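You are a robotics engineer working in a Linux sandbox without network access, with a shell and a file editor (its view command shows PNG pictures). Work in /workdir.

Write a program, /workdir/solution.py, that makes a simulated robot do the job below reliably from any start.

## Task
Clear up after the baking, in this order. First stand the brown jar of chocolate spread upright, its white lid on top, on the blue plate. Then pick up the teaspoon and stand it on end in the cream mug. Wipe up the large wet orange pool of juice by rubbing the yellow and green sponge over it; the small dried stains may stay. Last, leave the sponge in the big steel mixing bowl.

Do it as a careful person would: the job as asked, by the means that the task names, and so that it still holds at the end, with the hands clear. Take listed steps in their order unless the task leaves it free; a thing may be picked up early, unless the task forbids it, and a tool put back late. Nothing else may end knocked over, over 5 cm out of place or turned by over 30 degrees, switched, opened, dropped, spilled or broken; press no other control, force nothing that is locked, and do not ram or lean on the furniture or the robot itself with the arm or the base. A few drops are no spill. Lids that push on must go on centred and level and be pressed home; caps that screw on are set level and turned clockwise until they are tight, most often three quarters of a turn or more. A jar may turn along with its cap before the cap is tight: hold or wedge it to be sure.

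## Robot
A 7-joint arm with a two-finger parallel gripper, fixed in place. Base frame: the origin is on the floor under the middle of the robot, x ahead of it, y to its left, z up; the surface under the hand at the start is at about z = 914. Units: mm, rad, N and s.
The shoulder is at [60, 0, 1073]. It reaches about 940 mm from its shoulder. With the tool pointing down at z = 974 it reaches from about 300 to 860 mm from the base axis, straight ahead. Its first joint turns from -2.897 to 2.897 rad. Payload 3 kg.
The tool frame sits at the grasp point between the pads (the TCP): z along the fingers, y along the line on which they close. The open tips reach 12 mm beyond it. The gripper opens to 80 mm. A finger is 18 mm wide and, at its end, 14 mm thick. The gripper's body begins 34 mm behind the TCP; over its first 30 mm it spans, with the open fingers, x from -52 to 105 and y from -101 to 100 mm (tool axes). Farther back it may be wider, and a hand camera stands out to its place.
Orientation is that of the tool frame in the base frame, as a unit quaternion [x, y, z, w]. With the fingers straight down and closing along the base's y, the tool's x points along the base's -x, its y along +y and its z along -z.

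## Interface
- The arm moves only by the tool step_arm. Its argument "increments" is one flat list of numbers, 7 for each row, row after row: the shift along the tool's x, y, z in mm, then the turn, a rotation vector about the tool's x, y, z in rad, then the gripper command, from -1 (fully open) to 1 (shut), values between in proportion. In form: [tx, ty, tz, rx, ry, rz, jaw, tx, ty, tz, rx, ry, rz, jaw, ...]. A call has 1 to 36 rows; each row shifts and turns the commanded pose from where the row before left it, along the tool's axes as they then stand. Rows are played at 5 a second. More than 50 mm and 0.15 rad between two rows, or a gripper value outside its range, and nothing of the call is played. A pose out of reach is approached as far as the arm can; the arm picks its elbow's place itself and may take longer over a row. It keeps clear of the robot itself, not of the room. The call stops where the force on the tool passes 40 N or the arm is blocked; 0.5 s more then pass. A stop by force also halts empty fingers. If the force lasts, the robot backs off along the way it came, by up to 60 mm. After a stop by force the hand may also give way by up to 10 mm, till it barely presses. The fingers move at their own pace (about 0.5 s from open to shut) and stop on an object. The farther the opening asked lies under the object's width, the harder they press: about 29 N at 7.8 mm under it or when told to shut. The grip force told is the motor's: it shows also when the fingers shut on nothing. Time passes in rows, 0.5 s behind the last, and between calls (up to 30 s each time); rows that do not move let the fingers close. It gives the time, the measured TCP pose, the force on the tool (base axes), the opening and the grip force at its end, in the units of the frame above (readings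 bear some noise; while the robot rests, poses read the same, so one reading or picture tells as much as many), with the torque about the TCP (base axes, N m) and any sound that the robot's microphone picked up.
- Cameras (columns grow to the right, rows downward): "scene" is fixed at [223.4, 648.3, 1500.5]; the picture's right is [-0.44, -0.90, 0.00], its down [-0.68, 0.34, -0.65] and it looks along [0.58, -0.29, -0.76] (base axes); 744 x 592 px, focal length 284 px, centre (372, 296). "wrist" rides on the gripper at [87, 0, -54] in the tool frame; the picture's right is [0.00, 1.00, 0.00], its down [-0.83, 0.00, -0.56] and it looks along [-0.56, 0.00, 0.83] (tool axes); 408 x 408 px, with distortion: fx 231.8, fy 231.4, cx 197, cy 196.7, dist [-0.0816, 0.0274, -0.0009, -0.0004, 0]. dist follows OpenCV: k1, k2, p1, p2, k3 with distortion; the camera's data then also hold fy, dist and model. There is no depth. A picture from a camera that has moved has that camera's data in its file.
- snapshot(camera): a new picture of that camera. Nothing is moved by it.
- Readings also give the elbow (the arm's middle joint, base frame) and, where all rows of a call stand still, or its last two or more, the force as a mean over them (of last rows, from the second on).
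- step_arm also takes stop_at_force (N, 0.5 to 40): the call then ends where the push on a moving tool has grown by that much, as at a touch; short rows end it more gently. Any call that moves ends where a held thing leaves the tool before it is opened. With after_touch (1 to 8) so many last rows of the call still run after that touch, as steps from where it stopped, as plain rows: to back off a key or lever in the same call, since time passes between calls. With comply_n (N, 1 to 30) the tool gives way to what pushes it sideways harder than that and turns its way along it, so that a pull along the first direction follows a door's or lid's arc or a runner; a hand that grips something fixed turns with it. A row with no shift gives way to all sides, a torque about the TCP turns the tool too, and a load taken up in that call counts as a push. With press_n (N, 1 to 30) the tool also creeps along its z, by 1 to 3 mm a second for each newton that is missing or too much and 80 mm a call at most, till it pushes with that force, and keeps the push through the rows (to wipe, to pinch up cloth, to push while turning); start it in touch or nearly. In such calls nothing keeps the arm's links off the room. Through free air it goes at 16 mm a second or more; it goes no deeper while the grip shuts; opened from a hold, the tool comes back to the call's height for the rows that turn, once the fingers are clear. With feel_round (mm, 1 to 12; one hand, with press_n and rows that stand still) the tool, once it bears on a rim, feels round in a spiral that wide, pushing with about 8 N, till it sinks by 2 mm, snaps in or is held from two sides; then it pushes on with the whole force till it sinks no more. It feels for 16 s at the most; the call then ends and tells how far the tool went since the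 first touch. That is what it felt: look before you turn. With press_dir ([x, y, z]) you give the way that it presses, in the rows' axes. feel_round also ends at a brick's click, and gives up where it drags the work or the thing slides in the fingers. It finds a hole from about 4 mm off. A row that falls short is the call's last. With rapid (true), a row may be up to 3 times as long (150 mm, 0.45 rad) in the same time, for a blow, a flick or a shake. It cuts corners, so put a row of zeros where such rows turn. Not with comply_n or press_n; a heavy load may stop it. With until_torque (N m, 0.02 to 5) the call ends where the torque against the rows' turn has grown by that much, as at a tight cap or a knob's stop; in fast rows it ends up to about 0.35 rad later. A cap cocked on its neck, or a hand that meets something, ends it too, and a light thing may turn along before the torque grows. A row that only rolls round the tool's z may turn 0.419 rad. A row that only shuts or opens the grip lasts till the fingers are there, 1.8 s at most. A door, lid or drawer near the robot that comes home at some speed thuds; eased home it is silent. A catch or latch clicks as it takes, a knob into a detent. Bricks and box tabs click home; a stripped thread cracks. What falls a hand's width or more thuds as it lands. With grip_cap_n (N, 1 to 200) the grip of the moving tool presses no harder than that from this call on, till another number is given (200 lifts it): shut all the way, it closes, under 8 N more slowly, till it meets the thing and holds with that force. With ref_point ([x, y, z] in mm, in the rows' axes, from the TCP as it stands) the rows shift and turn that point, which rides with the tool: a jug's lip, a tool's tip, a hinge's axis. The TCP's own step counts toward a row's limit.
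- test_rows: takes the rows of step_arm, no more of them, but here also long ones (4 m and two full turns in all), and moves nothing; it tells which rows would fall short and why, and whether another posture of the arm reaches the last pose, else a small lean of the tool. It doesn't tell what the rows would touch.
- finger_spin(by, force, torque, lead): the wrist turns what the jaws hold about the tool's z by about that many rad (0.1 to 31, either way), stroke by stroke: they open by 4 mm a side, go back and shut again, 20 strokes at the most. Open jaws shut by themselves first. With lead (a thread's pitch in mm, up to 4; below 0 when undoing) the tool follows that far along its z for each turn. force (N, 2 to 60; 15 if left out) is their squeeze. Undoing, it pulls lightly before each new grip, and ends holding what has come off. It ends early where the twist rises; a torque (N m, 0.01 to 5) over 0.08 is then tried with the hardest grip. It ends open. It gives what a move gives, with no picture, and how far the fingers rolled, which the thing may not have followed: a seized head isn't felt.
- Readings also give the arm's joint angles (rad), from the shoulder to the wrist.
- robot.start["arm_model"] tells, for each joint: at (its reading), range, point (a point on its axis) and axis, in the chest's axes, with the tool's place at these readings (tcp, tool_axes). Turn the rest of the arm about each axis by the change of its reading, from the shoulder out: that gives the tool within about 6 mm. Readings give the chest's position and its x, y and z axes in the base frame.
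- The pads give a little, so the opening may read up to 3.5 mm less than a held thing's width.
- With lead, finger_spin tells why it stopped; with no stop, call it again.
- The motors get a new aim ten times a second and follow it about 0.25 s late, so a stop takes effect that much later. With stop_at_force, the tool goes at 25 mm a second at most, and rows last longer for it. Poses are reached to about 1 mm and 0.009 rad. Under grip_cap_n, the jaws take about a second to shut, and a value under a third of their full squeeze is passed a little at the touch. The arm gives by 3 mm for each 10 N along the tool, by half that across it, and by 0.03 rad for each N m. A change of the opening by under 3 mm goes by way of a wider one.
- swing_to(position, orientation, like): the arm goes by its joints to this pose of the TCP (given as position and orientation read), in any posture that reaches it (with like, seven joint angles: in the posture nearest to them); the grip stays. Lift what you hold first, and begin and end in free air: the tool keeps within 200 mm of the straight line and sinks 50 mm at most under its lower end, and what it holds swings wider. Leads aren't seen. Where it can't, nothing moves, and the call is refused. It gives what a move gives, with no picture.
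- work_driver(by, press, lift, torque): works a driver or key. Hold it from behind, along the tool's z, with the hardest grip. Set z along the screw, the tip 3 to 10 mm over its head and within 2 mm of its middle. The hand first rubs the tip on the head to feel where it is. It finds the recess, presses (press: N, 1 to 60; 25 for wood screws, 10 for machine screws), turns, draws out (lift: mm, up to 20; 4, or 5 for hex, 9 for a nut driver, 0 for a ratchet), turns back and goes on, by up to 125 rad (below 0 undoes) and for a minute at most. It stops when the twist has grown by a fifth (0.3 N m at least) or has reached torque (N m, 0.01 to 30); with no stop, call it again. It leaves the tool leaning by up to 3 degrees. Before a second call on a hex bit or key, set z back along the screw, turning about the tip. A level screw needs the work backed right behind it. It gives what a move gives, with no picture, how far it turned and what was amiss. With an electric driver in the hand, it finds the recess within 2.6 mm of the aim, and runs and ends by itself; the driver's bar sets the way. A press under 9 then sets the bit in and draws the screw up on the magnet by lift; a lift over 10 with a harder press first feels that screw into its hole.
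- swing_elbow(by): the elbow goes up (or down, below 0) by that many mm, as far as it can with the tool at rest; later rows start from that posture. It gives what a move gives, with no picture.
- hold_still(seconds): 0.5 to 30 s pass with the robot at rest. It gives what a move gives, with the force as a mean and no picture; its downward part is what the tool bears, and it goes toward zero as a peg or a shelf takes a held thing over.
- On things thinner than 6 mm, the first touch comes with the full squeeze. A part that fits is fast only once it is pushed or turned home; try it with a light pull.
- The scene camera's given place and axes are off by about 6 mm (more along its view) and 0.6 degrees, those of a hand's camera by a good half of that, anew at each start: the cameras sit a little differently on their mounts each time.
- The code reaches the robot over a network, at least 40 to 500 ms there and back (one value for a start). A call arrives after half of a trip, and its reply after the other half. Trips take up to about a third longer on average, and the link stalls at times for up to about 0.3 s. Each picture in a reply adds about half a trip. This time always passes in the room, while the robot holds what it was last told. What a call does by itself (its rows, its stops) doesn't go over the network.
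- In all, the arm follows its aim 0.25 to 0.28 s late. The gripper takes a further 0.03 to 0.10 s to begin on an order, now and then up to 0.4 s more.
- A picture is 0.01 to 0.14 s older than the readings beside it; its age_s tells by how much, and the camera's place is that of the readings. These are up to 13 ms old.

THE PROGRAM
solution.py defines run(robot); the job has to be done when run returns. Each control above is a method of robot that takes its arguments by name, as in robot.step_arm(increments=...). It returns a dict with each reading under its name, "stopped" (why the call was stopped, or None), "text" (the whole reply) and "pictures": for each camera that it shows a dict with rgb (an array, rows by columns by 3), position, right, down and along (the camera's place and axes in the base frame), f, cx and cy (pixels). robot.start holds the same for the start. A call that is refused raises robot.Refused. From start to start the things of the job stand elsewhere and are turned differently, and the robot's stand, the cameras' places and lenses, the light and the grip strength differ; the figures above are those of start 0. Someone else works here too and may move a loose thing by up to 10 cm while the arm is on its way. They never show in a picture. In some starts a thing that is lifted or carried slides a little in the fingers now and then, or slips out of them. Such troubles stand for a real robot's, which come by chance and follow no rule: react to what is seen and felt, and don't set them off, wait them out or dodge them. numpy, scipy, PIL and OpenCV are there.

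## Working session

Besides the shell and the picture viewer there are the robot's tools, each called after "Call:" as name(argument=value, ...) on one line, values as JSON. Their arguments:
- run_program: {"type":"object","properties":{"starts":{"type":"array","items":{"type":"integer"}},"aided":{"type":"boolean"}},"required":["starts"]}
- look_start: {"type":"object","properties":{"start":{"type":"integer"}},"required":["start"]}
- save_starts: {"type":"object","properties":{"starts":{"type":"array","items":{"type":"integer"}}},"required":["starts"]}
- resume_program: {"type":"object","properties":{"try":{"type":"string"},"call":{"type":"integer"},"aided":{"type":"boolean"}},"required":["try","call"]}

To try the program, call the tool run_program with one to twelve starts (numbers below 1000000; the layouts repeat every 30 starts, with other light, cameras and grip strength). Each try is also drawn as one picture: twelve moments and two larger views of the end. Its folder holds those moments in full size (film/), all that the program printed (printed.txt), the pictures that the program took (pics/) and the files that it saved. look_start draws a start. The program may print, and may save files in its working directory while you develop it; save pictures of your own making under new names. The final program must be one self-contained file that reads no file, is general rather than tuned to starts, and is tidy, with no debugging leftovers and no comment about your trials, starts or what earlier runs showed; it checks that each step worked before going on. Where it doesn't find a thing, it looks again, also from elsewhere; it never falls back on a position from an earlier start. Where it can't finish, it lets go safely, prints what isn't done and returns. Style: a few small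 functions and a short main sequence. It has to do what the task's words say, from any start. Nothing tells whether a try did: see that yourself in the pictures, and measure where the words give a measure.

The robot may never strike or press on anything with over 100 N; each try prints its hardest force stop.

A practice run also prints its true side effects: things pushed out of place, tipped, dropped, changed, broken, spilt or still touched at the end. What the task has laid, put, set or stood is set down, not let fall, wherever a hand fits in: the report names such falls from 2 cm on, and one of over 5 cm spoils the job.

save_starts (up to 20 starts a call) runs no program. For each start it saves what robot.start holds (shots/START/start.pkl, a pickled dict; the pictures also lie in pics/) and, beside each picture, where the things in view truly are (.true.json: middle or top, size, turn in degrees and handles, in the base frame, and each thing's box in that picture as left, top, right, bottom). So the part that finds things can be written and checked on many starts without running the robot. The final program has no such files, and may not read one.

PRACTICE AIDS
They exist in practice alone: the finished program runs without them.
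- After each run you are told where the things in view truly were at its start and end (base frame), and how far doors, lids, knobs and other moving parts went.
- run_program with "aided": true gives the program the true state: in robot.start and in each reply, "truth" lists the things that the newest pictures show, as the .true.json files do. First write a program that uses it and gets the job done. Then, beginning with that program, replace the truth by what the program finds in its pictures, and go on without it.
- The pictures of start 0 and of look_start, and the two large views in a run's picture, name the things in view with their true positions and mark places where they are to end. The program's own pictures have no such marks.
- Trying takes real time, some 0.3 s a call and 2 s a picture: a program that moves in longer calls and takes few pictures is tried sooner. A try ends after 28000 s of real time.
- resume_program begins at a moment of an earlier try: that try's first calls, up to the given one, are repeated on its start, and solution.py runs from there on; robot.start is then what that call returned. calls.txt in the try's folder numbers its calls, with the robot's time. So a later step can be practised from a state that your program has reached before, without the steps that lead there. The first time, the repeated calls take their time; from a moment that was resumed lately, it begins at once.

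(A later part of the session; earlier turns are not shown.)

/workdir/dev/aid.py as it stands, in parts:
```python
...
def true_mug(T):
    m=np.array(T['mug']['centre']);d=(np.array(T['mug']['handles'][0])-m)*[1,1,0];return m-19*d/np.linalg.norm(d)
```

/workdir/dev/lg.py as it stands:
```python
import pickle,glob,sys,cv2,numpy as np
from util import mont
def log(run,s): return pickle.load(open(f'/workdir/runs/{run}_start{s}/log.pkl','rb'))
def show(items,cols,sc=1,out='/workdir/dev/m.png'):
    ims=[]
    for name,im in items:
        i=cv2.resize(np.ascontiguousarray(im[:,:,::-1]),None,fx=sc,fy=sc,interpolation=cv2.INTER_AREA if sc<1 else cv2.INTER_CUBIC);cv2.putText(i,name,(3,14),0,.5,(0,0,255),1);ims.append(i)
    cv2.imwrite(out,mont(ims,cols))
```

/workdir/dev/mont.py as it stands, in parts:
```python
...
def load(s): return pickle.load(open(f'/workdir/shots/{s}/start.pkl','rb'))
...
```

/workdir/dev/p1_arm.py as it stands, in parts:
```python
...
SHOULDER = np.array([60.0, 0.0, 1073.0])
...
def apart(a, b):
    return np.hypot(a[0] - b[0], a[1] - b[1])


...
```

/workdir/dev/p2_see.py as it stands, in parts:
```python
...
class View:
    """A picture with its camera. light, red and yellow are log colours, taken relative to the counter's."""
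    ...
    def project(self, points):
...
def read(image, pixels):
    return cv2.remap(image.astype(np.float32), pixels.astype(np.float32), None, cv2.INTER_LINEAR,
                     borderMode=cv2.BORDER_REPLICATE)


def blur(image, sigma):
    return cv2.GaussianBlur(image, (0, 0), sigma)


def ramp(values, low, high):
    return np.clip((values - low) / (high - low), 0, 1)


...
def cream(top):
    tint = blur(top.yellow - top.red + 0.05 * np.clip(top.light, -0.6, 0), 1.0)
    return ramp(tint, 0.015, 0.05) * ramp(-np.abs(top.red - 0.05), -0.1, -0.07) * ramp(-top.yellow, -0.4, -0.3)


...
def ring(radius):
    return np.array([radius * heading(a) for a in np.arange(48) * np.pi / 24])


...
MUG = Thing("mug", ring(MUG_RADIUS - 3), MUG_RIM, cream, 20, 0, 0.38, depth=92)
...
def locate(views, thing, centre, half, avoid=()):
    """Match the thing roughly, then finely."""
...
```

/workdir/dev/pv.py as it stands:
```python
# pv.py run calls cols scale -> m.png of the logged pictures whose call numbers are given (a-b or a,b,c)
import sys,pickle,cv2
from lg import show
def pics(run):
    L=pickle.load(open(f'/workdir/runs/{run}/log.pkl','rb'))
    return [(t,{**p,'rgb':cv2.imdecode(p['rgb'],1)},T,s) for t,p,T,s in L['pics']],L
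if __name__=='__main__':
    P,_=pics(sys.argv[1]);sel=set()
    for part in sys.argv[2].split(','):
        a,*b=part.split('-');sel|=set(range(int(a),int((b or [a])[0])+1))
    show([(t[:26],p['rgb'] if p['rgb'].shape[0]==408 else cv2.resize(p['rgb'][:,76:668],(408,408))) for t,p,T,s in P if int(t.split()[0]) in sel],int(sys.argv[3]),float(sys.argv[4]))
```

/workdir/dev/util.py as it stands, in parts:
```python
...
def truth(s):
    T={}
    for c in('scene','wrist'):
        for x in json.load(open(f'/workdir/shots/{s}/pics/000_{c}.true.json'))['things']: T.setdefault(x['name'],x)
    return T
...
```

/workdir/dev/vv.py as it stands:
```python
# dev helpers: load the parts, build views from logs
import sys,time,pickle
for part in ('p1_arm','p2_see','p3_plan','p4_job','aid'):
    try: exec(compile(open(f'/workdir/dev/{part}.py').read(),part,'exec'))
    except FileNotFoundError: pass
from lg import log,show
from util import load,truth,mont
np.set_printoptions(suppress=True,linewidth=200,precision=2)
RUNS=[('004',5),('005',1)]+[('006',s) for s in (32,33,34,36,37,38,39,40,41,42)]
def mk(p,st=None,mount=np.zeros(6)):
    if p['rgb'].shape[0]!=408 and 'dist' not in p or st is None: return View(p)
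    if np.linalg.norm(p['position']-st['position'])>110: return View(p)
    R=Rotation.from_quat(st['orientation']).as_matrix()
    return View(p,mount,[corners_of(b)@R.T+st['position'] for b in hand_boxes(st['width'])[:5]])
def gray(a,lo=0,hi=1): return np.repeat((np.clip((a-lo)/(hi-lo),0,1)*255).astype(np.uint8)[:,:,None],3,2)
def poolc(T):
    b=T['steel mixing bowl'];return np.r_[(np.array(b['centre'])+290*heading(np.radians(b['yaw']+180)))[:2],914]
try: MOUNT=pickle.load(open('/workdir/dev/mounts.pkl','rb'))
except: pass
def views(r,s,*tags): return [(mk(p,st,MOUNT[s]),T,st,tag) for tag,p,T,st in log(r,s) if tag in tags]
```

Call:
run_program(starts=[141,142,143,144,145,146,147,148,149,150,151,152], aided=true)

```text
start 141: the program ran to its end; ended at 289 s after 170 calls; force stops 0; side effects: none; picture: runs/016_start141/film.png
truly, at the start (base frame, mm): choc spread jar middle [453.0, 141.0, 973.0], turned -45.0 degrees; side plate middle [662.0, -148.0, 924.0], turned -119.0 degrees; teaspoon middle [363.0, 402.0, 921.0], turned 29.0 degrees; mug middle [545.0, 500.0, 961.0], turned 54.0 degrees; sponge middle [385.0, 590.0, 930.0]; steel mixing bowl middle [453.0, 141.0, 976.0], turned -45.0 degrees; can lid middle [205.0, 686.0, 1024.0], turned -45.0 degrees; coffee pod middle [219.0, 580.0, 936.0], turned -45.0 degrees; pod jar lid middle [106.0, 728.0, 1028.0], turned 17.0 degrees; coffee pod middle [272.0, 633.0, 936.0], turned -5.0 degrees; food can middle [205.0, 686.0, 968.0], turned -45.0 degrees; pod jar middle [106.0, 728.0, 975.0], turned 17.0 degrees
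truly, at the end (base frame, mm): choc spread jar middle [662.0, -151.0, 975.0], turned -77.0 degrees; side plate middle [662.0, -149.0, 924.0], turned -119.0 degrees; teaspoon middle [555.0, 497.0, 986.0], turned -148.0 degrees; mug middle [545.0, 500.0, 961.0], turned 54.0 degrees; sponge middle [456.0, 142.0, 934.0]; steel mixing bowl middle [452.0, 142.0, 976.0], turned -45.0 degrees; side plate middle [651.0, 283.0, 924.0], turned -45.0 degrees
truly, parts that move: coffee drawer slides from 0 (shut) to 380 (open) mm: 0 at the start, 0 to 0 on the way, 0 at the end; degreaser trigger turns from 0 (shut) to 22 (open) degrees: -0 at the start, -0 to -0 on the way, -0 at the end
stand_jar_on_plate: the arm stopped on its way (stopped in row 6: the held thing left the tool; the commanded pose is now the measured one)
stand_jar_on_plate: the arm stopped on its way (stopped in row 6: the held thing left the tool; the commanded pose is now the measured one)
All done.
t 289.0 calls 170

start 142: the program ran to its end; ended at 275 s after 154 calls; force stops 0; side effects: none; picture: runs/016_start142/film.png
truly, at the start (base frame, mm): choc spread jar middle [559.0, 177.0, 973.0], turned -45.0 degrees; side plate middle [855.0, -165.0, 924.0], turned -116.0 degrees; teaspoon middle [525.0, 425.0, 921.0], turned 65.0 degrees; mug middle [646.0, 571.0, 961.0], turned -57.0 degrees; sponge middle [448.0, 581.0, 930.0]; steel mixing bowl middle [559.0, 177.0, 976.0], turned -45.0 degrees; can lid middle [311.0, 721.0, 1024.0], turned -45.0 degrees; coffee pod middle [325.0, 615.0, 936.0], turned -45.0 degrees
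truly, at the end (base frame, mm): choc spread jar middle [855.0, -164.0, 975.0], turned -76.0 degrees; side plate middle [855.0, -165.0, 924.0], turned -116.0 degrees; teaspoon middle [655.0, 602.0, 987.0], turned -137.0 degrees; mug middle [646.0, 571.0, 961.0], turned -57.0 degrees; sponge middle [560.0, 179.0, 934.0]; steel mixing bowl middle [559.0, 177.0, 976.0], turned -45.0 degrees; side plate middle [757.0, 318.0, 924.0], turned -45.0 degrees
truly, parts that move: utensil drawer slides from 0 (shut) to 380 (open) mm: 0 at the start, 0 to 0 on the way, 0 at the end; degreaser trigger turns from 0 (shut) to 22 (open) degrees: -0 at the start, -0 to -0 on the way, -0 at the end
All done.
t 274.7 calls 154

start 143: the program ran to its end; ended at 283 s after 144 calls; force stops 0; side effects: none; picture: runs/016_start143/film.png
truly, at the start (base frame, mm): choc spread jar middle [320.0, 470.0, 973.0], turned 0.0 degrees; side plate middle [690.0, 403.0, 924.0], turned 99.0 degrees; teaspoon middle [72.0, 744.0, 921.0], turned -113.0 degrees; mug middle [158.0, 880.0, 961.0], turned 167.0 degrees; sponge middle [19.0, 587.0, 930.0]; steel mixing bowl middle [320.0, 470.0, 976.0], turned 0.0 degrees; can lid middle [-240.0, 680.0, 1024.0], turned 0.0 degrees; pod jar lid middle [-340.0, 640.0, 1028.0], turned 62.0 degrees; coffee pod middle [-155.0, 615.0, 936.0], turned 0.0 degrees; food can middle [-240.0, 680.0, 968.0], turned 0.0 degrees; pod jar middle [-340.0, 640.0, 975.0], turned 62.0 degrees; coffee pod middle [-155.0, 690.0, 936.0], turned 40.0 degrees
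truly, at the end (base frame, mm): choc spread jar middle [692.0, 403.0, 975.0], turned -29.0 degrees; side plate middle [690.0, 403.0, 924.0], turned 99.0 degrees; teaspoon middle [183.0, 898.0, 986.0], turned -101.0 degrees; mug middle [158.0, 880.0, 961.0], turned 167.0 degrees; sponge middle [320.0, 472.0, 934.0]; steel mixing bowl middle [320.0, 470.0, 976.0], turned 0.0 degrees; side plate middle [360.0, 710.0, 924.0], turned 0.0 degrees; lid middle [692.0, 403.0, 1024.0], turned -29.0 degrees
truly, parts that move: degreaser trigger turns from 0 (shut) to 22 (open) degrees: -0 at the start, -0 to -0 on the way, -0 at the end
All done.
t 282.8 calls 144

start 144: the program ran to its end; ended at 294 s after 174 calls; force stops 0; side effects: none; picture: runs/016_start144/film.png
truly, at the start (base frame, mm): choc spread jar middle [470.0, -220.0, 973.0], turned -90.0 degrees; side plate middle [463.0, -597.0, 924.0], turned 67.0 degrees; teaspoon middle [641.0, 18.0, 921.0], turned 154.0 degrees; mug middle [820.0, -10.0, 961.0], turned 114.0 degrees; sponge middle [508.0, 210.0, 930.0]; steel mixing bowl middle [470.0, -220.0, 976.0], turned -90.0 degrees; lid middle [470.0, -220.0, 1021.0], turned -90.0 degrees
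truly, at the end (base frame, mm): choc spread jar middle [463.0, -596.0, 975.0], turned -118.0 degrees; side plate middle [463.0, -597.0, 924.0], turned 67.0 degrees; teaspoon middle [850.0, -28.0, 986.0], turned 172.0 degrees; mug middle [820.0, -10.0, 961.0], turned 114.0 degrees; sponge middle [473.0, -221.0, 934.0]; steel mixing bowl middle [470.0, -220.0, 976.0], turned -90.0 degrees; side plate middle [710.0, -260.0, 924.0], turned -90.0 degrees; lid middle [463.0, -596.0, 1024.0], turned -118.0 degrees
truly, parts that move: coffee drawer slides from 0 (shut) to 380 (open) mm: 0 at the start, 0 to 0 on the way, 0 at the end; degreaser trigger turns from 0 (shut) to 22 (open) degrees: -0 at the start, -0 to -0 on the way, -0 at the end; utensil drawer slides from 0 (shut) to 380 (open) mm: 0 at the start, 0 to 0 on the way, 0 at the end
stand_spoon_in_mug: the arm stopped on its way (stopped in row 7: the held thing left the tool; the commanded pose is now the measured one)
All done.
t 294.0 calls 174

start 145: the program ran to its end; ended at 257 s after 146 calls; force stops 0; side effects: none; picture: runs/016_start145/film.png
truly, at the start (base frame, mm): choc spread jar middle [470.0, -270.0, 973.0], turned -90.0 degrees; side plate middle [440.0, -736.0, 924.0], turned 65.0 degrees; teaspoon middle [619.0, -91.0, 921.0], turned -162.0 degrees; mug middle [870.0, -127.0, 961.0], turned -82.0 degrees; sponge middle [627.0, 50.0, 930.0]; steel mixing bowl middle [470.0, -270.0, 976.0], turned -90.0 degrees; lid middle [470.0, -270.0, 1021.0], turned -90.0 degrees
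truly, at the end (base frame, mm): choc spread jar middle [440.0, -735.0, 975.0], turned -119.0 degrees; side plate middle [440.0, -736.0, 924.0], turned 65.0 degrees; teaspoon middle [890.0, -111.0, 986.0], turned 173.0 degrees; mug middle [870.0, -127.0, 961.0], turned -82.0 degrees; sponge middle [470.0, -270.0, 934.0]; steel mixing bowl middle [470.0, -270.0, 976.0], turned -90.0 degrees; side plate middle [710.0, -310.0, 924.0], turned -90.0 degrees
truly, parts that move: coffee drawer slides from 0 (shut) to 380 (open) mm: 0 at the start, 0 to 0 on the way, 0 at the end; utensil drawer slides from 0 (shut) to 380 (open) mm: 0 at the start, 0 to 0 on the way, 0 at the end; degreaser trigger turns from 0 (shut) to 22 (open) degrees: -0 at the start, -0 to -0 on the way, -0 at the end
All done.
t 256.8 calls 146

start 146: the program ran to its end; ended at 297 s after 152 calls; force stops 0; side effects: none; picture: runs/016_start146/film.png
truly, at the start (base frame, mm): choc spread jar middle [523.0, 141.0, 973.0], turned -45.0 degrees; side plate middle [682.0, -117.0, 924.0], turned -139.0 degrees; teaspoon middle [562.0, 402.0, 921.0], turned 61.0 degrees; mug middle [543.0, 555.0, 961.0], turned 9.0 degrees; sponge middle [363.0, 489.0, 930.0]; steel mixing bowl middle [523.0, 141.0, 976.0], turned -45.0 degrees; lid middle [523.0, 141.0, 1021.0], turned -45.0 degrees
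truly, at the end (base frame, mm): choc spread jar middle [682.0, -115.0, 975.0], turned -73.0 degrees; side plate middle [682.0, -117.0, 924.0], turned -139.0 degrees; teaspoon middle [544.0, 567.0, 986.0], turned -137.0 degrees; mug middle [543.0, 555.0, 961.0], turned 9.0 degrees; sponge middle [524.0, 143.0, 934.0]; steel mixing bowl middle [523.0, 141.0, 976.0], turned -45.0 degrees; lid middle [682.0, -115.0, 1024.0], turned -73.0 degrees; side plate middle [721.0, 283.0, 924.0], turned -45.0 degrees
truly, parts that move: coffee drawer slides from 0 (shut) to 380 (open) mm: 0 at the start, 0 to 0 on the way, 0 at the end; degreaser trigger turns from 0 (shut) to 22 (open) degrees: -0 at the start, -0 to -0 on the way, -0 at the end; utensil drawer slides from 0 (shut) to 380 (open) mm: 0 at the start, 0 to 0 on the way, 0 at the end
All done.
t 296.9 calls 152

start 147: the program ran to its end; ended at 206 s after 120 calls; force stops 0; side effects: none; picture: runs/016_start147/film.png
truly, at the start (base frame, mm): choc spread jar middle [488.0, 177.0, 973.0], turned -45.0 degrees; side plate middle [702.0, -66.0, 924.0], turned -69.0 degrees; teaspoon middle [557.0, 479.0, 921.0], turned 125.0 degrees; mug middle [616.0, 561.0, 961.0], turned 157.0 degrees; sponge middle [386.0, 505.0, 930.0]; steel mixing bowl middle [488.0, 177.0, 976.0], turned -45.0 degrees; lid middle [488.0, 177.0, 1021.0], turned -45.0 degrees
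truly, at the end (base frame, mm): choc spread jar middle [703.0, -63.0, 975.0], turned -73.0 degrees; side plate middle [702.0, -66.0, 924.0], turned -69.0 degrees; teaspoon middle [652.0, 567.0, 986.0], turned -147.0 degrees; mug middle [616.0, 561.0, 961.0], turned 157.0 degrees; sponge middle [492.0, 178.0, 934.0]; steel mixing bowl middle [488.0, 177.0, 976.0], turned -45.0 degrees; lid middle [703.0, -63.0, 1024.0], turned -73.0 degrees; side plate middle [686.0, 318.0, 924.0], turned -45.0 degrees
truly, parts that move: coffee drawer slides from 0 (shut) to 380 (open) mm: 0 at the start, 0 to 0 on the way, 0 at the end; degreaser trigger turns from 0 (shut) to 22 (open) degrees: -0 at the start, -0 to -0 on the way, -0 at the end
All done.
t 206.0 calls 120

start 148: the program ran to its end; ended at 310 s after 178 calls; force stops 0; side effects: none; picture: runs/016_start148/film.png
truly, at the start (base frame, mm): choc spread jar middle [417.0, 177.0, 973.0], turned -45.0 degrees; side plate middle [616.0, -53.0, 924.0], turned -79.0 degrees; teaspoon middle [535.0, 476.0, 921.0], turned 44.0 degrees; mug middle [448.0, 568.0, 961.0], turned -8.0 degrees; sponge middle [314.0, 624.0, 930.0]; steel mixing bowl middle [417.0, 177.0, 976.0], turned -45.0 degrees; lid middle [417.0, 177.0, 1021.0], turned -45.0 degrees
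truly, at the end (base frame, mm): choc spread jar middle [615.0, -54.0, 975.0], turned -77.0 degrees; side plate middle [616.0, -53.0, 924.0], turned -79.0 degrees; teaspoon middle [450.0, 584.0, 986.0], turned -144.0 degrees; mug middle [448.0, 568.0, 961.0], turned -8.0 degrees; sponge middle [419.0, 178.0, 934.0]; steel mixing bowl middle [417.0, 177.0, 976.0], turned -45.0 degrees; lid middle [615.0, -54.0, 1024.0], turned -77.0 degrees; side plate middle [615.0, 318.0, 924.0], turned -45.0 degrees
truly, parts that move: degreaser trigger turns from 0 (shut) to 22 (open) degrees: -0 at the start, -0 to -0 on the way, -0 at the end
All done.
t 309.6 calls 178

start 149: the program ran to its end; ended at 1363 s after 1220 calls; force stops 0; side effects: top sponge was laid on the spill, not wiped over it; picture: runs/016_start149/film.png
truly, at the start (base frame, mm): choc spread jar middle [453.0, 141.0, 973.0], turned -45.0 degrees; side plate middle [723.0, -180.0, 924.0], turned 153.0 degrees; teaspoon middle [304.0, 495.0, 921.0], turned -152.0 degrees; mug middle [523.0, 530.0, 961.0], turned -120.0 degrees; sponge middle [148.0, 512.0, 930.0]; steel mixing bowl middle [453.0, 141.0, 976.0], turned -45.0 degrees; lid middle [453.0, 141.0, 1021.0], turned -45.0 degrees
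truly, at the end (base frame, mm): choc spread jar middle [723.0, -178.0, 975.0], turned -80.0 degrees; side plate middle [723.0, -180.0, 924.0], turned 153.0 degrees; teaspoon middle [304.0, 495.0, 921.0], turned -152.0 degrees; mug middle [523.0, 530.0, 961.0], turned -120.0 degrees; sponge middle [148.0, 512.0, 930.0]; steel mixing bowl middle [453.0, 141.0, 976.0], turned -45.0 degrees; lid middle [723.0, -178.0, 1024.0], turned -80.0 degrees
truly, parts that move: coffee drawer slides from 0 (shut) to 380 (open) mm: 0 at the start, 0 to 0 on the way, 0 at the end
stand_spoon_in_mug: the mug is nowhere to be seen
stand_spoon_in_mug: the mug is nowhere to be seen
stand_spoon_in_mug: the mug is nowhere to be seen
stand_spoon_in_mug: the mug is nowhere to be seen
stand_spoon_in_mug: the mug is nowhere to be seen
stand_spoon_in_mug: the mug is nowhere to be seen
stand_spoon_in_mug: the mug is nowhere to be seen
stand_spoon_in_mug: the mug is nowhere to be seen
stand_spoon_in_mug: the mug is nowhere to be seen
stand_spoon_in_mug: the mug is nowhere to be seen
Not done: stand spoon in mug, wipe pool, leave sponge in bowl
t 1362.5 calls 1220

start 150: the program ran to its end; ended at 250 s after 122 calls; force stops 0; side effects: none; picture: runs/016_start150/film.png
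truly, at the start (base frame, mm): choc spread jar middle [453.0, 212.0, 973.0], turned -45.0 degrees; side plate middle [741.0, -85.0, 924.0], turned -62.0 degrees; teaspoon middle [363.0, 464.0, 921.0], turned -177.0 degrees; mug middle [548.0, 595.0, 961.0], turned -66.0 degrees; sponge middle [395.0, 676.0, 930.0]; steel mixing bowl middle [453.0, 212.0, 976.0], turned -45.0 degrees; lid middle [453.0, 212.0, 1021.0], turned -45.0 degrees
truly, at the end (base frame, mm): choc spread jar middle [739.0, -86.0, 975.0], turned -82.0 degrees; side plate middle [741.0, -85.0, 924.0], turned -62.0 degrees; teaspoon middle [556.0, 629.0, 986.0], turned -120.0 degrees; mug middle [548.0, 595.0, 961.0], turned -66.0 degrees; sponge middle [454.0, 213.0, 934.0]; steel mixing bowl middle [453.0, 212.0, 976.0], turned -45.0 degrees; side plate middle [651.0, 354.0, 924.0], turned -45.0 degrees
truly, parts that move: coffee drawer slides from 0 (shut) to 380 (open) mm: 0 at the start, 0 to 0 on the way, 0 at the end; degreaser trigger turns from 0 (shut) to 22 (open) degrees: -0 at the start, -0 to -0 on the way, -0 at the end
All done.
t 249.7 calls 122

start 151: the program ran to its end; ended at 281 s after 152 calls; force stops 0; side effects: none; picture: runs/016_start151/film.png
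truly, at the start (base frame, mm): choc spread jar middle [488.0, 177.0, 973.0], turned -45.0 degrees; side plate middle [718.0, -65.0, 924.0], turned -52.0 degrees; teaspoon middle [422.0, 390.0, 921.0], turned -163.0 degrees; mug middle [548.0, 544.0, 961.0], turned 111.0 degrees; sponge middle [378.0, 567.0, 930.0]; steel mixing bowl middle [488.0, 177.0, 976.0], turned -45.0 degrees; lid middle [488.0, 177.0, 1021.0], turned -45.0 degrees
truly, at the end (base frame, mm): choc spread jar middle [717.0, -67.0, 975.0], turned -73.0 degrees; side plate middle [718.0, -65.0, 924.0], turned -52.0 degrees; teaspoon middle [571.0, 542.0, 985.0], turned -130.0 degrees; mug middle [548.0, 544.0, 961.0], turned 111.0 degrees; sponge middle [489.0, 178.0, 934.0]; steel mixing bowl middle [488.0, 177.0, 976.0], turned -45.0 degrees; side plate middle [686.0, 318.0, 924.0], turned -45.0 degrees; lid middle [717.0, -67.0, 1024.0], turned -73.0 degrees
truly, parts that move: coffee drawer slides from 0 (shut) to 380 (open) mm: 0 at the start, 0 to 0 on the way, 0 at the end; degreaser trigger turns from 0 (shut) to 22 (open) degrees: -0 at the start, -0 to -0 on the way, -0 at the end
All done.
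t 280.4 calls 152

start 152: the program ran to its end; ended at 237 s after 140 calls; force stops 0; side effects: none; picture: runs/016_start152/film.png
truly, at the start (base frame, mm): choc spread jar middle [420.0, -170.0, 973.0], turned -90.0 degrees; side plate middle [368.0, -502.0, 924.0], turned -118.0 degrees; teaspoon middle [564.0, 116.0, 921.0], turned 52.0 degrees; mug middle [855.0, -35.0, 961.0], turned 63.0 degrees; sponge middle [703.0, 95.0, 930.0]; steel mixing bowl middle [420.0, -170.0, 976.0], turned -90.0 degrees; lid middle [420.0, -170.0, 1021.0], turned -90.0 degrees; can lid middle [630.0, 390.0, 1024.0], turned -90.0 degrees; coffee pod middle [565.0, 305.0, 936.0], turned -90.0 degrees; coffee pod middle [640.0, 305.0, 936.0], turned -50.0 degrees
truly, at the end (base frame, mm): choc spread jar middle [369.0, -504.0, 975.0], turned -124.0 degrees; side plate middle [368.0, -502.0, 924.0], turned -118.0 degrees; mug middle [855.0, -35.0, 961.0], turned 63.0 degrees; sponge middle [422.0, -170.0, 934.0]; steel mixing bowl middle [420.0, -170.0, 976.0], turned -90.0 degrees; side plate middle [660.0, -210.0, 924.0], turned -90.0 degrees; lid middle [369.0, -504.0, 1024.0], turned -124.0 degrees
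truly, parts that move: coffee drawer slides from 0 (shut) to 380 (open) mm: 0 at the start, 0 to 0 on the way, 0 at the end; utensil drawer slides from 0 (shut) to 380 (open) mm: 0 at the start, 0 to 0 on the way, 0 at the end; degreaser trigger turns from 0 (shut) to 22 (open) degrees: -0 at the start, -0 to -0 on the way, -0 at the end
All done.
t 236.9 calls 140
```

```bash
cd /workdir/dev && cat > t38.py <<'E'
from vv import *
from pv import pics
P,L=pics('016_start149');out=[]
for t,p,T,s in P[:40]:
    if 'survey' in t and 'dist' in p and len(out)<8:
        v=mk(p,s,L['mount']);m=true_mug(T);px=v.project(np.array([[m[0],m[1],1009.],[m[0]-25,m[1]-25,960]]))
        if not(30<px[0,0]<380 and px[0,1]<300): continue
        print(t[:12],[ (np.round(read(blur(a,2),px[None]),3)) for a in (v.light,v.red,v.yellow)],locate([v],MUG,m,20)[1])
        out+=[(t[:10],p['rgb']),('cream',gray(cream(v))),('yellow',gray(blur(v.yellow,1),-.15,.3)),('red',gray(blur(v.red,1),-.15,.3))]
show(out,4,.75)
E
python3 t38.py
```

```text
36 look swee [array([[-0.02, -0.  ]], dtype=float32), array([[0., 0.]], dtype=float32), array([[0.06, 0.01]], dtype=float32)] 0.21670729
38 look swee [array([[-0.06, -0.  ]], dtype=float32), array([[0.01, 0.  ]], dtype=float32), array([[0.1 , 0.01]], dtype=float32)] 0.24111721
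```

View /workdir/dev/m.png

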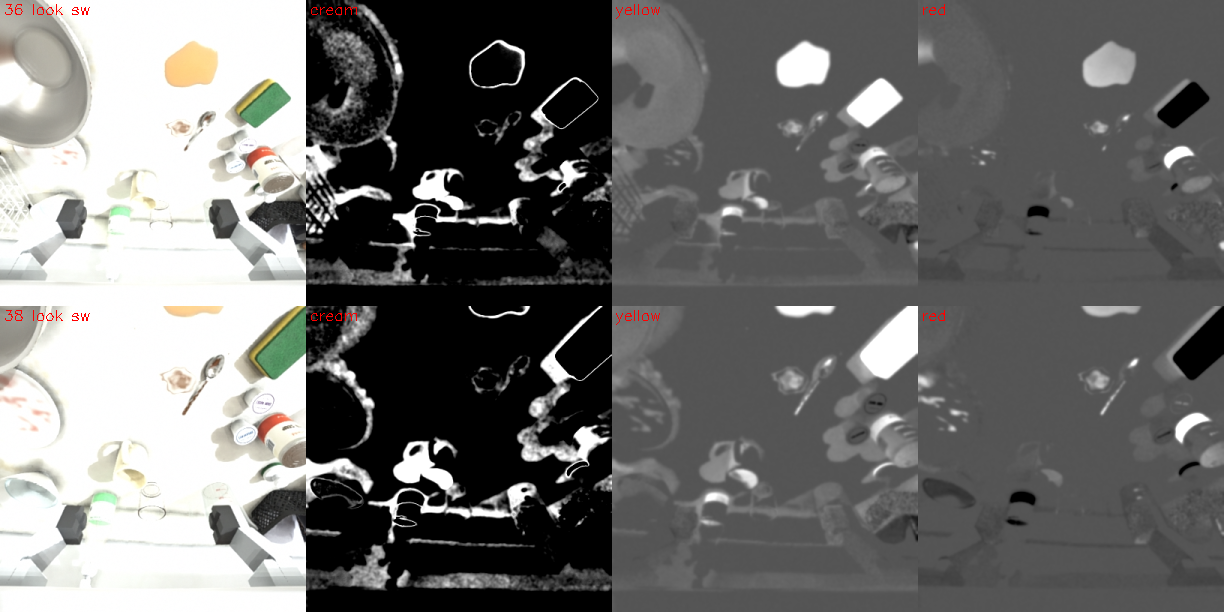

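```bash
cd /workdir/dev && cat > t39.py <<'E'
from vv import *
import glob
from pv import pics
R={}
for d in sorted(glob.glob('/workdir/runs/0[01]*')):
    try: L=pickle.load(open(d+'/log.pkl','rb'))['pics']
    except Exception: continue
    w=[cv2.imdecode(p['rgb'],1) for t,p,T,s in L[:30] if 'dist' in p and 'sweep survey' in t]
    if w: R[d.split('start')[1]]=(np.mean([(i[:250].min(axis=2)>=250).mean() for i in w]),np.mean([np.median(i[:250]) for i in w]))
print(' '.join(f'{k}:{a:.2f}/{b:.0f}' for k,(a,b) in sorted(R.items(),key=lambda x:-x[1][1])))
P,L=pics('016_start149');out=[]
for t,p,T,s in P[:70]:
    v=mk(p,s,L['mount']);m=true_mug(T);px=v.project(np.array([m[0],m[1],980.]))
    if ('survey' in t or t.startswith('1 ')) and 50<px[0]<p['rgb'].shape[1]-50 and 50<px[1]<(300 if 'dist' in p else 550) and len(out)<12:
        c=px.astype(int);out.append((t[:10],p['rgb'][c[1]-50:c[1]+50,c[0]-50:c[0]+50]))
show(out,6,2)
E
python3 t39.py
```

```text
149:0.64/254 139:0.00/214 132:0.01/211 39:0.00/206 134:0.00/201 147:0.01/199 150:0.00/197 129:0.00/196 111:0.00/196 112:0.00/195 127:0.00/193 118:0.00/193 117:0.00/193 151:0.00/192 121:0.00/191 109:0.00/186 120:0.00/186 142:0.00/186 123:0.00/185 114:0.00/185 110:0.00/185 115:0.00/185 131:0.00/183 122:0.00/183 137:0.00/183 133:0.00/182 119:0.00/182 116:0.00/180 148:0.00/180 141:0.00/177 136:0.00/173 140:0.00/173 145:0.00/172 143:0.00/170 146:0.00/170 101:0.00/168 135:0.00/168 144:0.00/168 125:0.00/167 113:0.00/166 128:0.00/166 130:0.00/164 138:0.00/164 152:0.00/163 124:0.00/159
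```

View /workdir/dev/m.png

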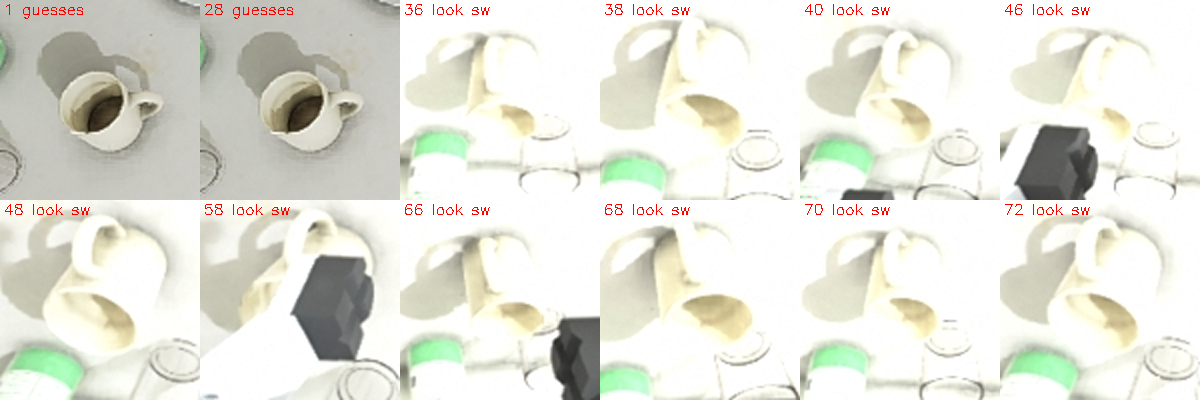

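Call:
save_starts(starts=[200,201,202,203,204,205,206,207,208,209,210,211,212,213,214,215,216,217,218,149])

```text
shots/200: start.pkl, pics/000_scene.true.json, pics/000_wrist.true.json
shots/201: start.pkl, pics/000_scene.true.json, pics/000_wrist.true.json
shots/202: start.pkl, pics/000_scene.true.json, pics/000_wrist.true.json
shots/203: start.pkl, pics/000_scene.true.json, pics/000_wrist.true.json
shots/204: start.pkl, pics/000_scene.true.json, pics/000_wrist.true.json
shots/205: start.pkl, pics/000_scene.true.json, pics/000_wrist.true.json
shots/206: start.pkl, pics/000_scene.true.json, pics/000_wrist.true.json
shots/207: start.pkl, pics/000_scene.true.json, pics/000_wrist.true.json
shots/208: start.pkl, pics/000_scene.true.json, pics/000_wrist.true.json
shots/209: start.pkl, pics/000_scene.true.json, pics/000_wrist.true.json
shots/210: start.pkl, pics/000_scene.true.json, pics/000_wrist.true.json
shots/211: start.pkl, pics/000_scene.true.json, pics/000_wrist.true.json
shots/212: start.pkl, pics/000_scene.true.json, pics/000_wrist.true.json
shots/213: start.pkl, pics/000_scene.true.json, pics/000_wrist.true.json
shots/214: start.pkl, pics/000_scene.true.json, pics/000_wrist.true.json
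shots/215: start.pkl, pics/000_scene.true.json, pics/000_wrist.true.json
shots/216: start.pkl, pics/000_scene.true.json, pics/000_wrist.true.json
shots/217: start.pkl, pics/000_scene.true.json, pics/000_wrist.true.json
shots/218: start.pkl, pics/000_scene.true.json, pics/000_wrist.true.json
shots/149: start.pkl, pics/000_scene.true.json, pics/000_wrist.true.json
```

```bash
cd /workdir/dev && cat util.py; python3 - <<'E'
from vv import *
from pv import pics
P,L=pics('016_start149')
print([(t.split()[0],int(np.median(p['rgb'][:250]))) for t,p,T,s in P[:40] if 'dist' in p])
P,L=pics('014_start139')
print([(t.split()[0],int(np.median(p['rgb'][:250]))) for t,p,T,s in P[:40] if 'dist' in p])
E
```

```text
import json,pickle,numpy as np,cv2
def load(s): return pickle.load(open(f'/workdir/shots/{s}/start.pkl','rb'))
def truth(s):
    T={}
    for c in('scene','wrist'):
        for x in json.load(open(f'/workdir/shots/{s}/pics/000_{c}.true.json'))['things']: T.setdefault(x['name'],x)
    return T
def cframe(s):
    b=truth(s)['steel mixing bowl'];a=np.radians(b['yaw']+90)
    R=np.array([[np.cos(a),np.sin(a),0],[-np.sin(a),np.cos(a),0],[0,0,1]]);c=np.array([*b['centre'][:2],0])
    return R,c
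def ray(p,u,v):
    d=p['along']+p['right']*(u-p['cx'])/p['f']+p['down']*(v-p['cy'])/p['f'];return p['position'],d/np.linalg.norm(d)
def tri(obs):
    A=np.zeros((3,3));b=np.zeros(3);L=[]
    for s,u,v in obs:
        R,c=cframe(s);o,d=ray(load(s)['pictures']['scene'],u,v);o=R@(o-c);d=R@d
        M=np.eye(3)-np.outer(d,d);A+=M;b+=M@o;L.append((M,o))
    x=np.linalg.solve(A,b);return x.round(),[round(np.linalg.norm(M@(x-o))) for M,o in L]
def mont(ims,cols):
    h=max(i.shape[0] for i in ims);w=max(i.shape[1] for i in ims)
    rows=(len(ims)+cols-1)//cols
    o=np.zeros((rows*h,cols*w,3),np.uint8)
    for k,i in enumerate(ims): o[k//cols*h:k//cols*h+i.shape[0],k%cols*w:k%cols*w+i.shape[1]]=i
    return o
[('3', 182), ('7', 197), ('9', 173), ('11', 151), ('13', 152), ('15', 143), ('21', 194), ('23', 193), ('27', 205), ('32', 255), ('36', 254), ('38', 254), ('40', 254), ('42', 254), ('44', 254), ('46', 255), ('48', 254), ('50', 254), ('52', 254), ('54', 254), ('56', 254), ('58', 254), ('60', 248), ('62', 255), ('64', 252), ('66', 254), ('68', 254), ('70', 254), ('72', 254), ('74', 254), ('76', 215), ('78', 253), ('80', 248), ('82', 254), ('84', 226), ('86', 159), ('88', 223)]
[('3', 146), ('7', 134), ('9', 138), ('11', 116), ('13', 99), ('15', 127), ('21', 158), ('23', 165), ('27', 161), ('32', 223), ('34', 218), ('36', 194), ('38', 225), ('40', 213), ('42', 202), ('44', 211), ('46', 206), ('48', 200), ('53', 214), ('57', 159), ('63', 208), ('65', 220), ('68', 207), ('72', 213), ('93', 226), ('98', 187), ('102', 143), ('114', 219), ('116', 211), ('119', 210), ('123', 225), ('144', 220), ('149', 178), ('153', 156), ('163', 222), ('165', 199), ('167', 200)]
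```

Call:
save_starts(starts=[219,220,221,222,223,224,225,226,227,228,229,230,231,232,233,234,235,236,237,238])

```text
shots/219: start.pkl, pics/000_scene.true.json, pics/000_wrist.true.json
shots/220: start.pkl, pics/000_scene.true.json, pics/000_wrist.true.json
shots/221: start.pkl, pics/000_scene.true.json, pics/000_wrist.true.json
shots/222: start.pkl, pics/000_scene.true.json, pics/000_wrist.true.json
shots/223: start.pkl, pics/000_scene.true.json, pics/000_wrist.true.json
shots/224: start.pkl, pics/000_scene.true.json, pics/000_wrist.true.json
shots/225: start.pkl, pics/000_scene.true.json, pics/000_wrist.true.json
shots/226: start.pkl, pics/000_scene.true.json, pics/000_wrist.true.json
shots/227: start.pkl, pics/000_scene.true.json, pics/000_wrist.true.json
shots/228: start.pkl, pics/000_scene.true.json, pics/000_wrist.true.json
shots/229: start.pkl, pics/000_scene.true.json, pics/000_wrist.true.json
shots/230: start.pkl, pics/000_scene.true.json, pics/000_wrist.true.json
shots/231: start.pkl, pics/000_scene.true.json, pics/000_wrist.true.json
shots/232: start.pkl, pics/000_scene.true.json, pics/000_wrist.true.json
shots/233: start.pkl, pics/000_scene.true.json, pics/000_wrist.true.json
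shots/234: start.pkl, pics/000_scene.true.json, pics/000_wrist.true.json
shots/235: start.pkl, pics/000_scene.true.json, pics/000_wrist.true.json
shots/236: start.pkl, pics/000_scene.true.json, pics/000_wrist.true.json
shots/237: start.pkl, pics/000_scene.true.json, pics/000_wrist.true.json
shots/238: start.pkl, pics/000_scene.true.json, pics/000_wrist.true.json
```

Call:
save_starts(starts=[239,240,241,242,243,244,245,246,247,248,249,250,251,252,253,254,255,256,257,258])

```text
shots/239: start.pkl, pics/000_scene.true.json, pics/000_wrist.true.json
shots/240: start.pkl, pics/000_scene.true.json, pics/000_wrist.true.json
shots/241: start.pkl, pics/000_scene.true.json, pics/000_wrist.true.json
shots/242: start.pkl, pics/000_scene.true.json, pics/000_wrist.true.json
shots/243: start.pkl, pics/000_scene.true.json, pics/000_wrist.true.json
shots/244: start.pkl, pics/000_scene.true.json, pics/000_wrist.true.json
shots/245: start.pkl, pics/000_scene.true.json, pics/000_wrist.true.json
shots/246: start.pkl, pics/000_scene.true.json, pics/000_wrist.true.json
shots/247: start.pkl, pics/000_scene.true.json, pics/000_wrist.true.json
shots/248: start.pkl, pics/000_scene.true.json, pics/000_wrist.true.json
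shots/249: start.pkl, pics/000_scene.true.json, pics/000_wrist.true.json
shots/250: start.pkl, pics/000_scene.true.json, pics/000_wrist.true.json
shots/251: start.pkl, pics/000_scene.true.json, pics/000_wrist.true.json
shots/252: start.pkl, pics/000_scene.true.json, pics/000_wrist.true.json
shots/253: start.pkl, pics/000_scene.true.json, pics/000_wrist.true.json
shots/254: start.pkl, pics/000_scene.true.json, pics/000_wrist.true.json
shots/255: start.pkl, pics/000_scene.true.json, pics/000_wrist.true.json
shots/256: start.pkl, pics/000_scene.true.json, pics/000_wrist.true.json
shots/257: start.pkl, pics/000_scene.true.json, pics/000_wrist.true.json
shots/258: start.pkl, pics/000_scene.true.json, pics/000_wrist.true.json
```

Call:
save_starts(starts=[259,260,261,262,263,264,265,266,267,268,269,270,271,272,273,274,275,276,277,278])

```text
shots/259: start.pkl, pics/000_scene.true.json, pics/000_wrist.true.json
shots/260: start.pkl, pics/000_scene.true.json, pics/000_wrist.true.json
shots/261: start.pkl, pics/000_scene.true.json, pics/000_wrist.true.json
shots/262: start.pkl, pics/000_scene.true.json, pics/000_wrist.true.json
shots/263: start.pkl, pics/000_scene.true.json, pics/000_wrist.true.json
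shots/264: start.pkl, pics/000_scene.true.json, pics/000_wrist.true.json
shots/265: start.pkl, pics/000_scene.true.json, pics/000_wrist.true.json
shots/266: start.pkl, pics/000_scene.true.json, pics/000_wrist.true.json
shots/267: start.pkl, pics/000_scene.true.json, pics/000_wrist.true.json
shots/268: start.pkl, pics/000_scene.true.json, pics/000_wrist.true.json
shots/269: start.pkl, pics/000_scene.true.json, pics/000_wrist.true.json
shots/270: start.pkl, pics/000_scene.true.json, pics/000_wrist.true.json
shots/271: start.pkl, pics/000_scene.true.json, pics/000_wrist.true.json
shots/272: start.pkl, pics/000_scene.true.json, pics/000_wrist.true.json
shots/273: start.pkl, pics/000_scene.true.json, pics/000_wrist.true.json
shots/274: start.pkl, pics/000_scene.true.json, pics/000_wrist.true.json
shots/275: start.pkl, pics/000_scene.true.json, pics/000_wrist.true.json
shots/276: start.pkl, pics/000_scene.true.json, pics/000_wrist.true.json
shots/277: start.pkl, pics/000_scene.true.json, pics/000_wrist.true.json
shots/278: start.pkl, pics/000_scene.true.json, pics/000_wrist.true.json
```

Call:
save_starts(starts=[279,280,281,282,283,284,285,286,287,288,289,290,291,292,293,294,295,296,297,298])

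```text
shots/279: start.pkl, pics/000_scene.true.json, pics/000_wrist.true.json
shots/280: start.pkl, pics/000_scene.true.json, pics/000_wrist.true.json
shots/281: start.pkl, pics/000_scene.true.json, pics/000_wrist.true.json
shots/282: start.pkl, pics/000_scene.true.json, pics/000_wrist.true.json
shots/283: start.pkl, pics/000_scene.true.json, pics/000_wrist.true.json
shots/284: start.pkl, pics/000_scene.true.json, pics/000_wrist.true.json
shots/285: start.pkl, pics/000_scene.true.json, pics/000_wrist.true.json
shots/286: start.pkl, pics/000_scene.true.json, pics/000_wrist.true.json
shots/287: start.pkl, pics/000_scene.true.json, pics/000_wrist.true.json
shots/288: start.pkl, pics/000_scene.true.json, pics/000_wrist.true.json
shots/289: start.pkl, pics/000_scene.true.json, pics/000_wrist.true.json
shots/290: start.pkl, pics/000_scene.true.json, pics/000_wrist.true.json
shots/291: start.pkl, pics/000_scene.true.json, pics/000_wrist.true.json
shots/292: start.pkl, pics/000_scene.true.json, pics/000_wrist.true.json
shots/293: start.pkl, pics/000_scene.true.json, pics/000_wrist.true.json
shots/294: start.pkl, pics/000_scene.true.json, pics/000_wrist.true.json
shots/295: start.pkl, pics/000_scene.true.json, pics/000_wrist.true.json
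shots/296: start.pkl, pics/000_scene.true.json, pics/000_wrist.true.json
shots/297: start.pkl, pics/000_scene.true.json, pics/000_wrist.true.json
shots/298: start.pkl, pics/000_scene.true.json, pics/000_wrist.true.json
```

Call:
save_starts(starts=[299,300,301,302,303,304,305,306,307,308,309,310,311,312,313,314,315,316,317,318])

```text
shots/299: start.pkl, pics/000_scene.true.json, pics/000_wrist.true.json
shots/300: start.pkl, pics/000_scene.true.json, pics/000_wrist.true.json
shots/301: start.pkl, pics/000_scene.true.json, pics/000_wrist.true.json
shots/302: start.pkl, pics/000_scene.true.json, pics/000_wrist.true.json
shots/303: start.pkl, pics/000_scene.true.json, pics/000_wrist.true.json
shots/304: start.pkl, pics/000_scene.true.json, pics/000_wrist.true.json
shots/305: start.pkl, pics/000_scene.true.json, pics/000_wrist.true.json
shots/306: start.pkl, pics/000_scene.true.json, pics/000_wrist.true.json
shots/307: start.pkl, pics/000_scene.true.json, pics/000_wrist.true.json
shots/308: start.pkl, pics/000_scene.true.json, pics/000_wrist.true.json
shots/309: start.pkl, pics/000_scene.true.json, pics/000_wrist.true.json
shots/310: start.pkl, pics/000_scene.true.json, pics/000_wrist.true.json
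shots/311: start.pkl, pics/000_scene.true.json, pics/000_wrist.true.json
shots/312: start.pkl, pics/000_scene.true.json, pics/000_wrist.true.json
shots/313: start.pkl, pics/000_scene.true.json, pics/000_wrist.true.json
shots/314: start.pkl, pics/000_scene.true.json, pics/000_wrist.true.json
shots/315: start.pkl, pics/000_scene.true.json, pics/000_wrist.true.json
shots/316: start.pkl, pics/000_scene.true.json, pics/000_wrist.true.json
shots/317: start.pkl, pics/000_scene.true.json, pics/000_wrist.true.json
shots/318: start.pkl, pics/000_scene.true.json, pics/000_wrist.true.json
```

```bash
cd /workdir/dev && cat > t40.py <<'E'
from vv import *
import glob
ss=sorted(int(d.split('/')[-1]) for d in glob.glob('/workdir/shots/*'));R=[]
for s in ss:
    P=load(s)['pictures'];r=[s]
    for c in('wrist','scene'):
        im=P[c]['rgb'];im=im[:250] if c=='wrist' else im
        g=im.astype(np.float32).mean(axis=2);flat=cv2.blur(np.abs(g-cv2.blur(g,(9,9))),(9,9));m=g>np.percentile(g,60)
        w=np.median(im[m],axis=0)
        r+=[np.percentile(g,75),(im.min(axis=2)>=248).mean(),np.percentile(flat[m],25),np.log(w[0]/w[2]),np.log(w[1]**2/w[0]/w[2])]
    R.append(r)
R=np.array(R);print(len(R))
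for k,n in enumerate(['w level','w clip','w noise','w r/b','w g','s level','s clip','s noise','s r/b','s g'],1):
    o=np.argsort(R[:,k]);print(n,'low',' '.join(f'{R[i,0]:.0f}:{R[i,k]:.2f}' for i in o[:4]),'| med %.2f |'%np.median(R[:,k]),'high',' '.join(f'{R[i,0]:.0f}:{R[i,k]:.2f}' for i in o[::-1][:8]))
o=np.argsort(-R[:,1]);show([(f'{R[i,0]:.0f}',load(int(R[i,0]))['pictures']['wrist']['rgb']) for i in [*o[:9],*o[-3:]]],6,.5)
E
python3 t40.py
```

```text
160
w level low 255:138.33 222:145.33 208:147.00 253:147.33 | med 181.67 | high 288:253.67 149:234.33 35:224.33 270:214.00 1:212.00 26:210.67 287:209.67 23:209.00
w clip low 0:0.00 1:0.00 2:0.00 3:0.00 | med 0.00 | high 288:0.29 149:0.18 35:0.00 312:0.00 210:0.00 275:0.00 277:0.00 39:0.00
w noise low 288:0.39 254:0.53 33:0.53 235:0.54 | med 0.62 | high 275:1.16 297:0.97 293:0.96 277:0.94 299:0.91 308:0.88 4:0.86 11:0.86
w r/b low 235:-0.07 318:-0.06 239:-0.05 257:-0.04 | med 0.06 | high 262:0.32 226:0.30 252:0.21 255:0.20 293:0.19 297:0.17 17:0.16 39:0.16
w g low 226:-0.03 218:-0.03 21:-0.02 239:-0.02 | med 0.03 | high 262:0.10 12:0.09 203:0.09 244:0.08 285:0.08 234:0.08 252:0.07 215:0.07
s level low 10:123.33 283:131.33 235:149.00 305:151.33 | med 183.00 | high 20:234.33 230:234.00 26:231.33 272:230.33 225:228.67 1:216.00 238:213.67 253:212.67
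s clip low 7:0.00 10:0.00 14:0.00 19:0.00 | med 0.00 | high 225:0.11 20:0.10 230:0.07 272:0.05 238:0.02 200:0.01 1:0.01 253:0.01
s noise low 37:0.52 219:0.52 310:0.53 6:0.54 | med 0.61 | high 25:0.94 254:0.87 2:0.86 216:0.83 233:0.83 314:0.82 264:0.79 243:0.78
s r/b low 26:-0.13 211:-0.11 27:-0.07 6:-0.04 | med 0.05 | high 234:0.24 3:0.20 306:0.19 231:0.17 282:0.17 19:0.16 252:0.15 30:0.14
s g low 18:-0.04 266:-0.02 205:-0.02 280:-0.01 | med 0.03 | high 25:0.10 281:0.09 262:0.09 3:0.09 12:0.09 26:0.08 302:0.08 233:0.08
```

View /workdir/dev/m.png

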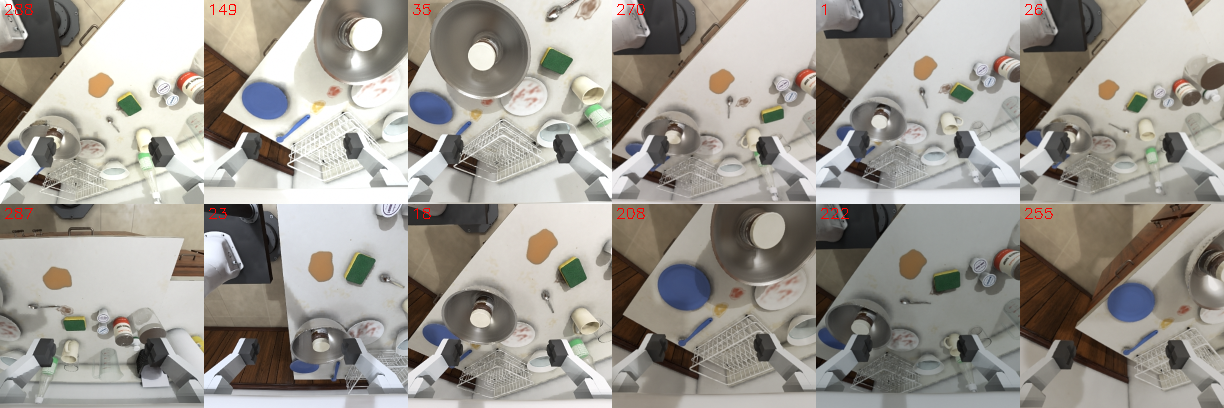

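```bash
cd /workdir/dev && cp p2_see.py old/v3/p2_run016.py && cat > t41.py <<'E'
from vv import *
import glob
ss=sorted(int(d.split('/')[-1]) for d in glob.glob('/workdir/shots/*'))
def dregs(top): return ramp(top.yellow-0.25*top.red*0,0.03,0.1)*ramp(top.red,-0.02,0.02)*ramp(-top.light,0.0,0.2)
V=[(s,View(load(s)['pictures']['scene']),truth(s)) for s in ss]
V=[x for x in V if 'mug' in x[2]];print(len(V))
for name,M in (('cream',MUG),('cream0',MUG._replace(depth=0)),('dregs',MUG._replace(depth=0,colour=dregs,outline=ring(35)))):
    r=[]
    for s,v,T in V:
        t=true_mug(T);jar=np.array(T['steel mixing bowl']['centre'])
        p,a=locate([v],M,t,16);q,b=locate([v],M,SHOULDER+[300,0,0],800,[t,jar]);r.append((s,a,b*(apart(q,t)>30),apart(p,t)))
    r=np.array(r);print(name,'true',np.percentile(r[:,1],[0,5,25,50]),'false',np.percentile(r[:,2],[50,95,100]),'wins',(r[:,1]>r[:,2]).sum(),'err',np.percentile(r[:,3],[50,95,100]),r[r[:,1]<r[:,2],0][:12],r[np.isin(r[:,0],(149,288))])
E
time python3 t41.py
```

```text
160
cream true [0.05 0.22 0.41 0.52] false [0.3  0.42 0.54] wins 140 err [10.31 23.03 30.22] [  4.  15.  19.  22.  29. 149. 200. 207. 214. 228. 230. 262.] [[149.     0.23   0.48   6.4 ]
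 [288.     0.36   0.4    5.7 ]]
cream0 true [0.04 0.31 0.4  0.51] false [0.39 0.47 0.52] wins 128 err [10.31 22.26 26.86] [ 11.  17.  19.  22.  29.  37.  38. 200. 204. 205. 207. 211.] [[149.     0.46   0.45   6.4 ]
 [288.     0.58   0.37   5.5 ]]
dregs true [0.   0.34 0.52 0.6 ] false [0.66 0.77 0.87] wins 37 err [ 9.59 20.59 26.86] [ 3.  4.  5.  6.  7.  8. 10. 11. 12. 16. 17. 18.] [[149.     0.6    0.67   7.43]
 [288.     0.7    0.62   2.5 ]]
real	0m29.525s
user	0m27.168s
sys	0m3.921s
```

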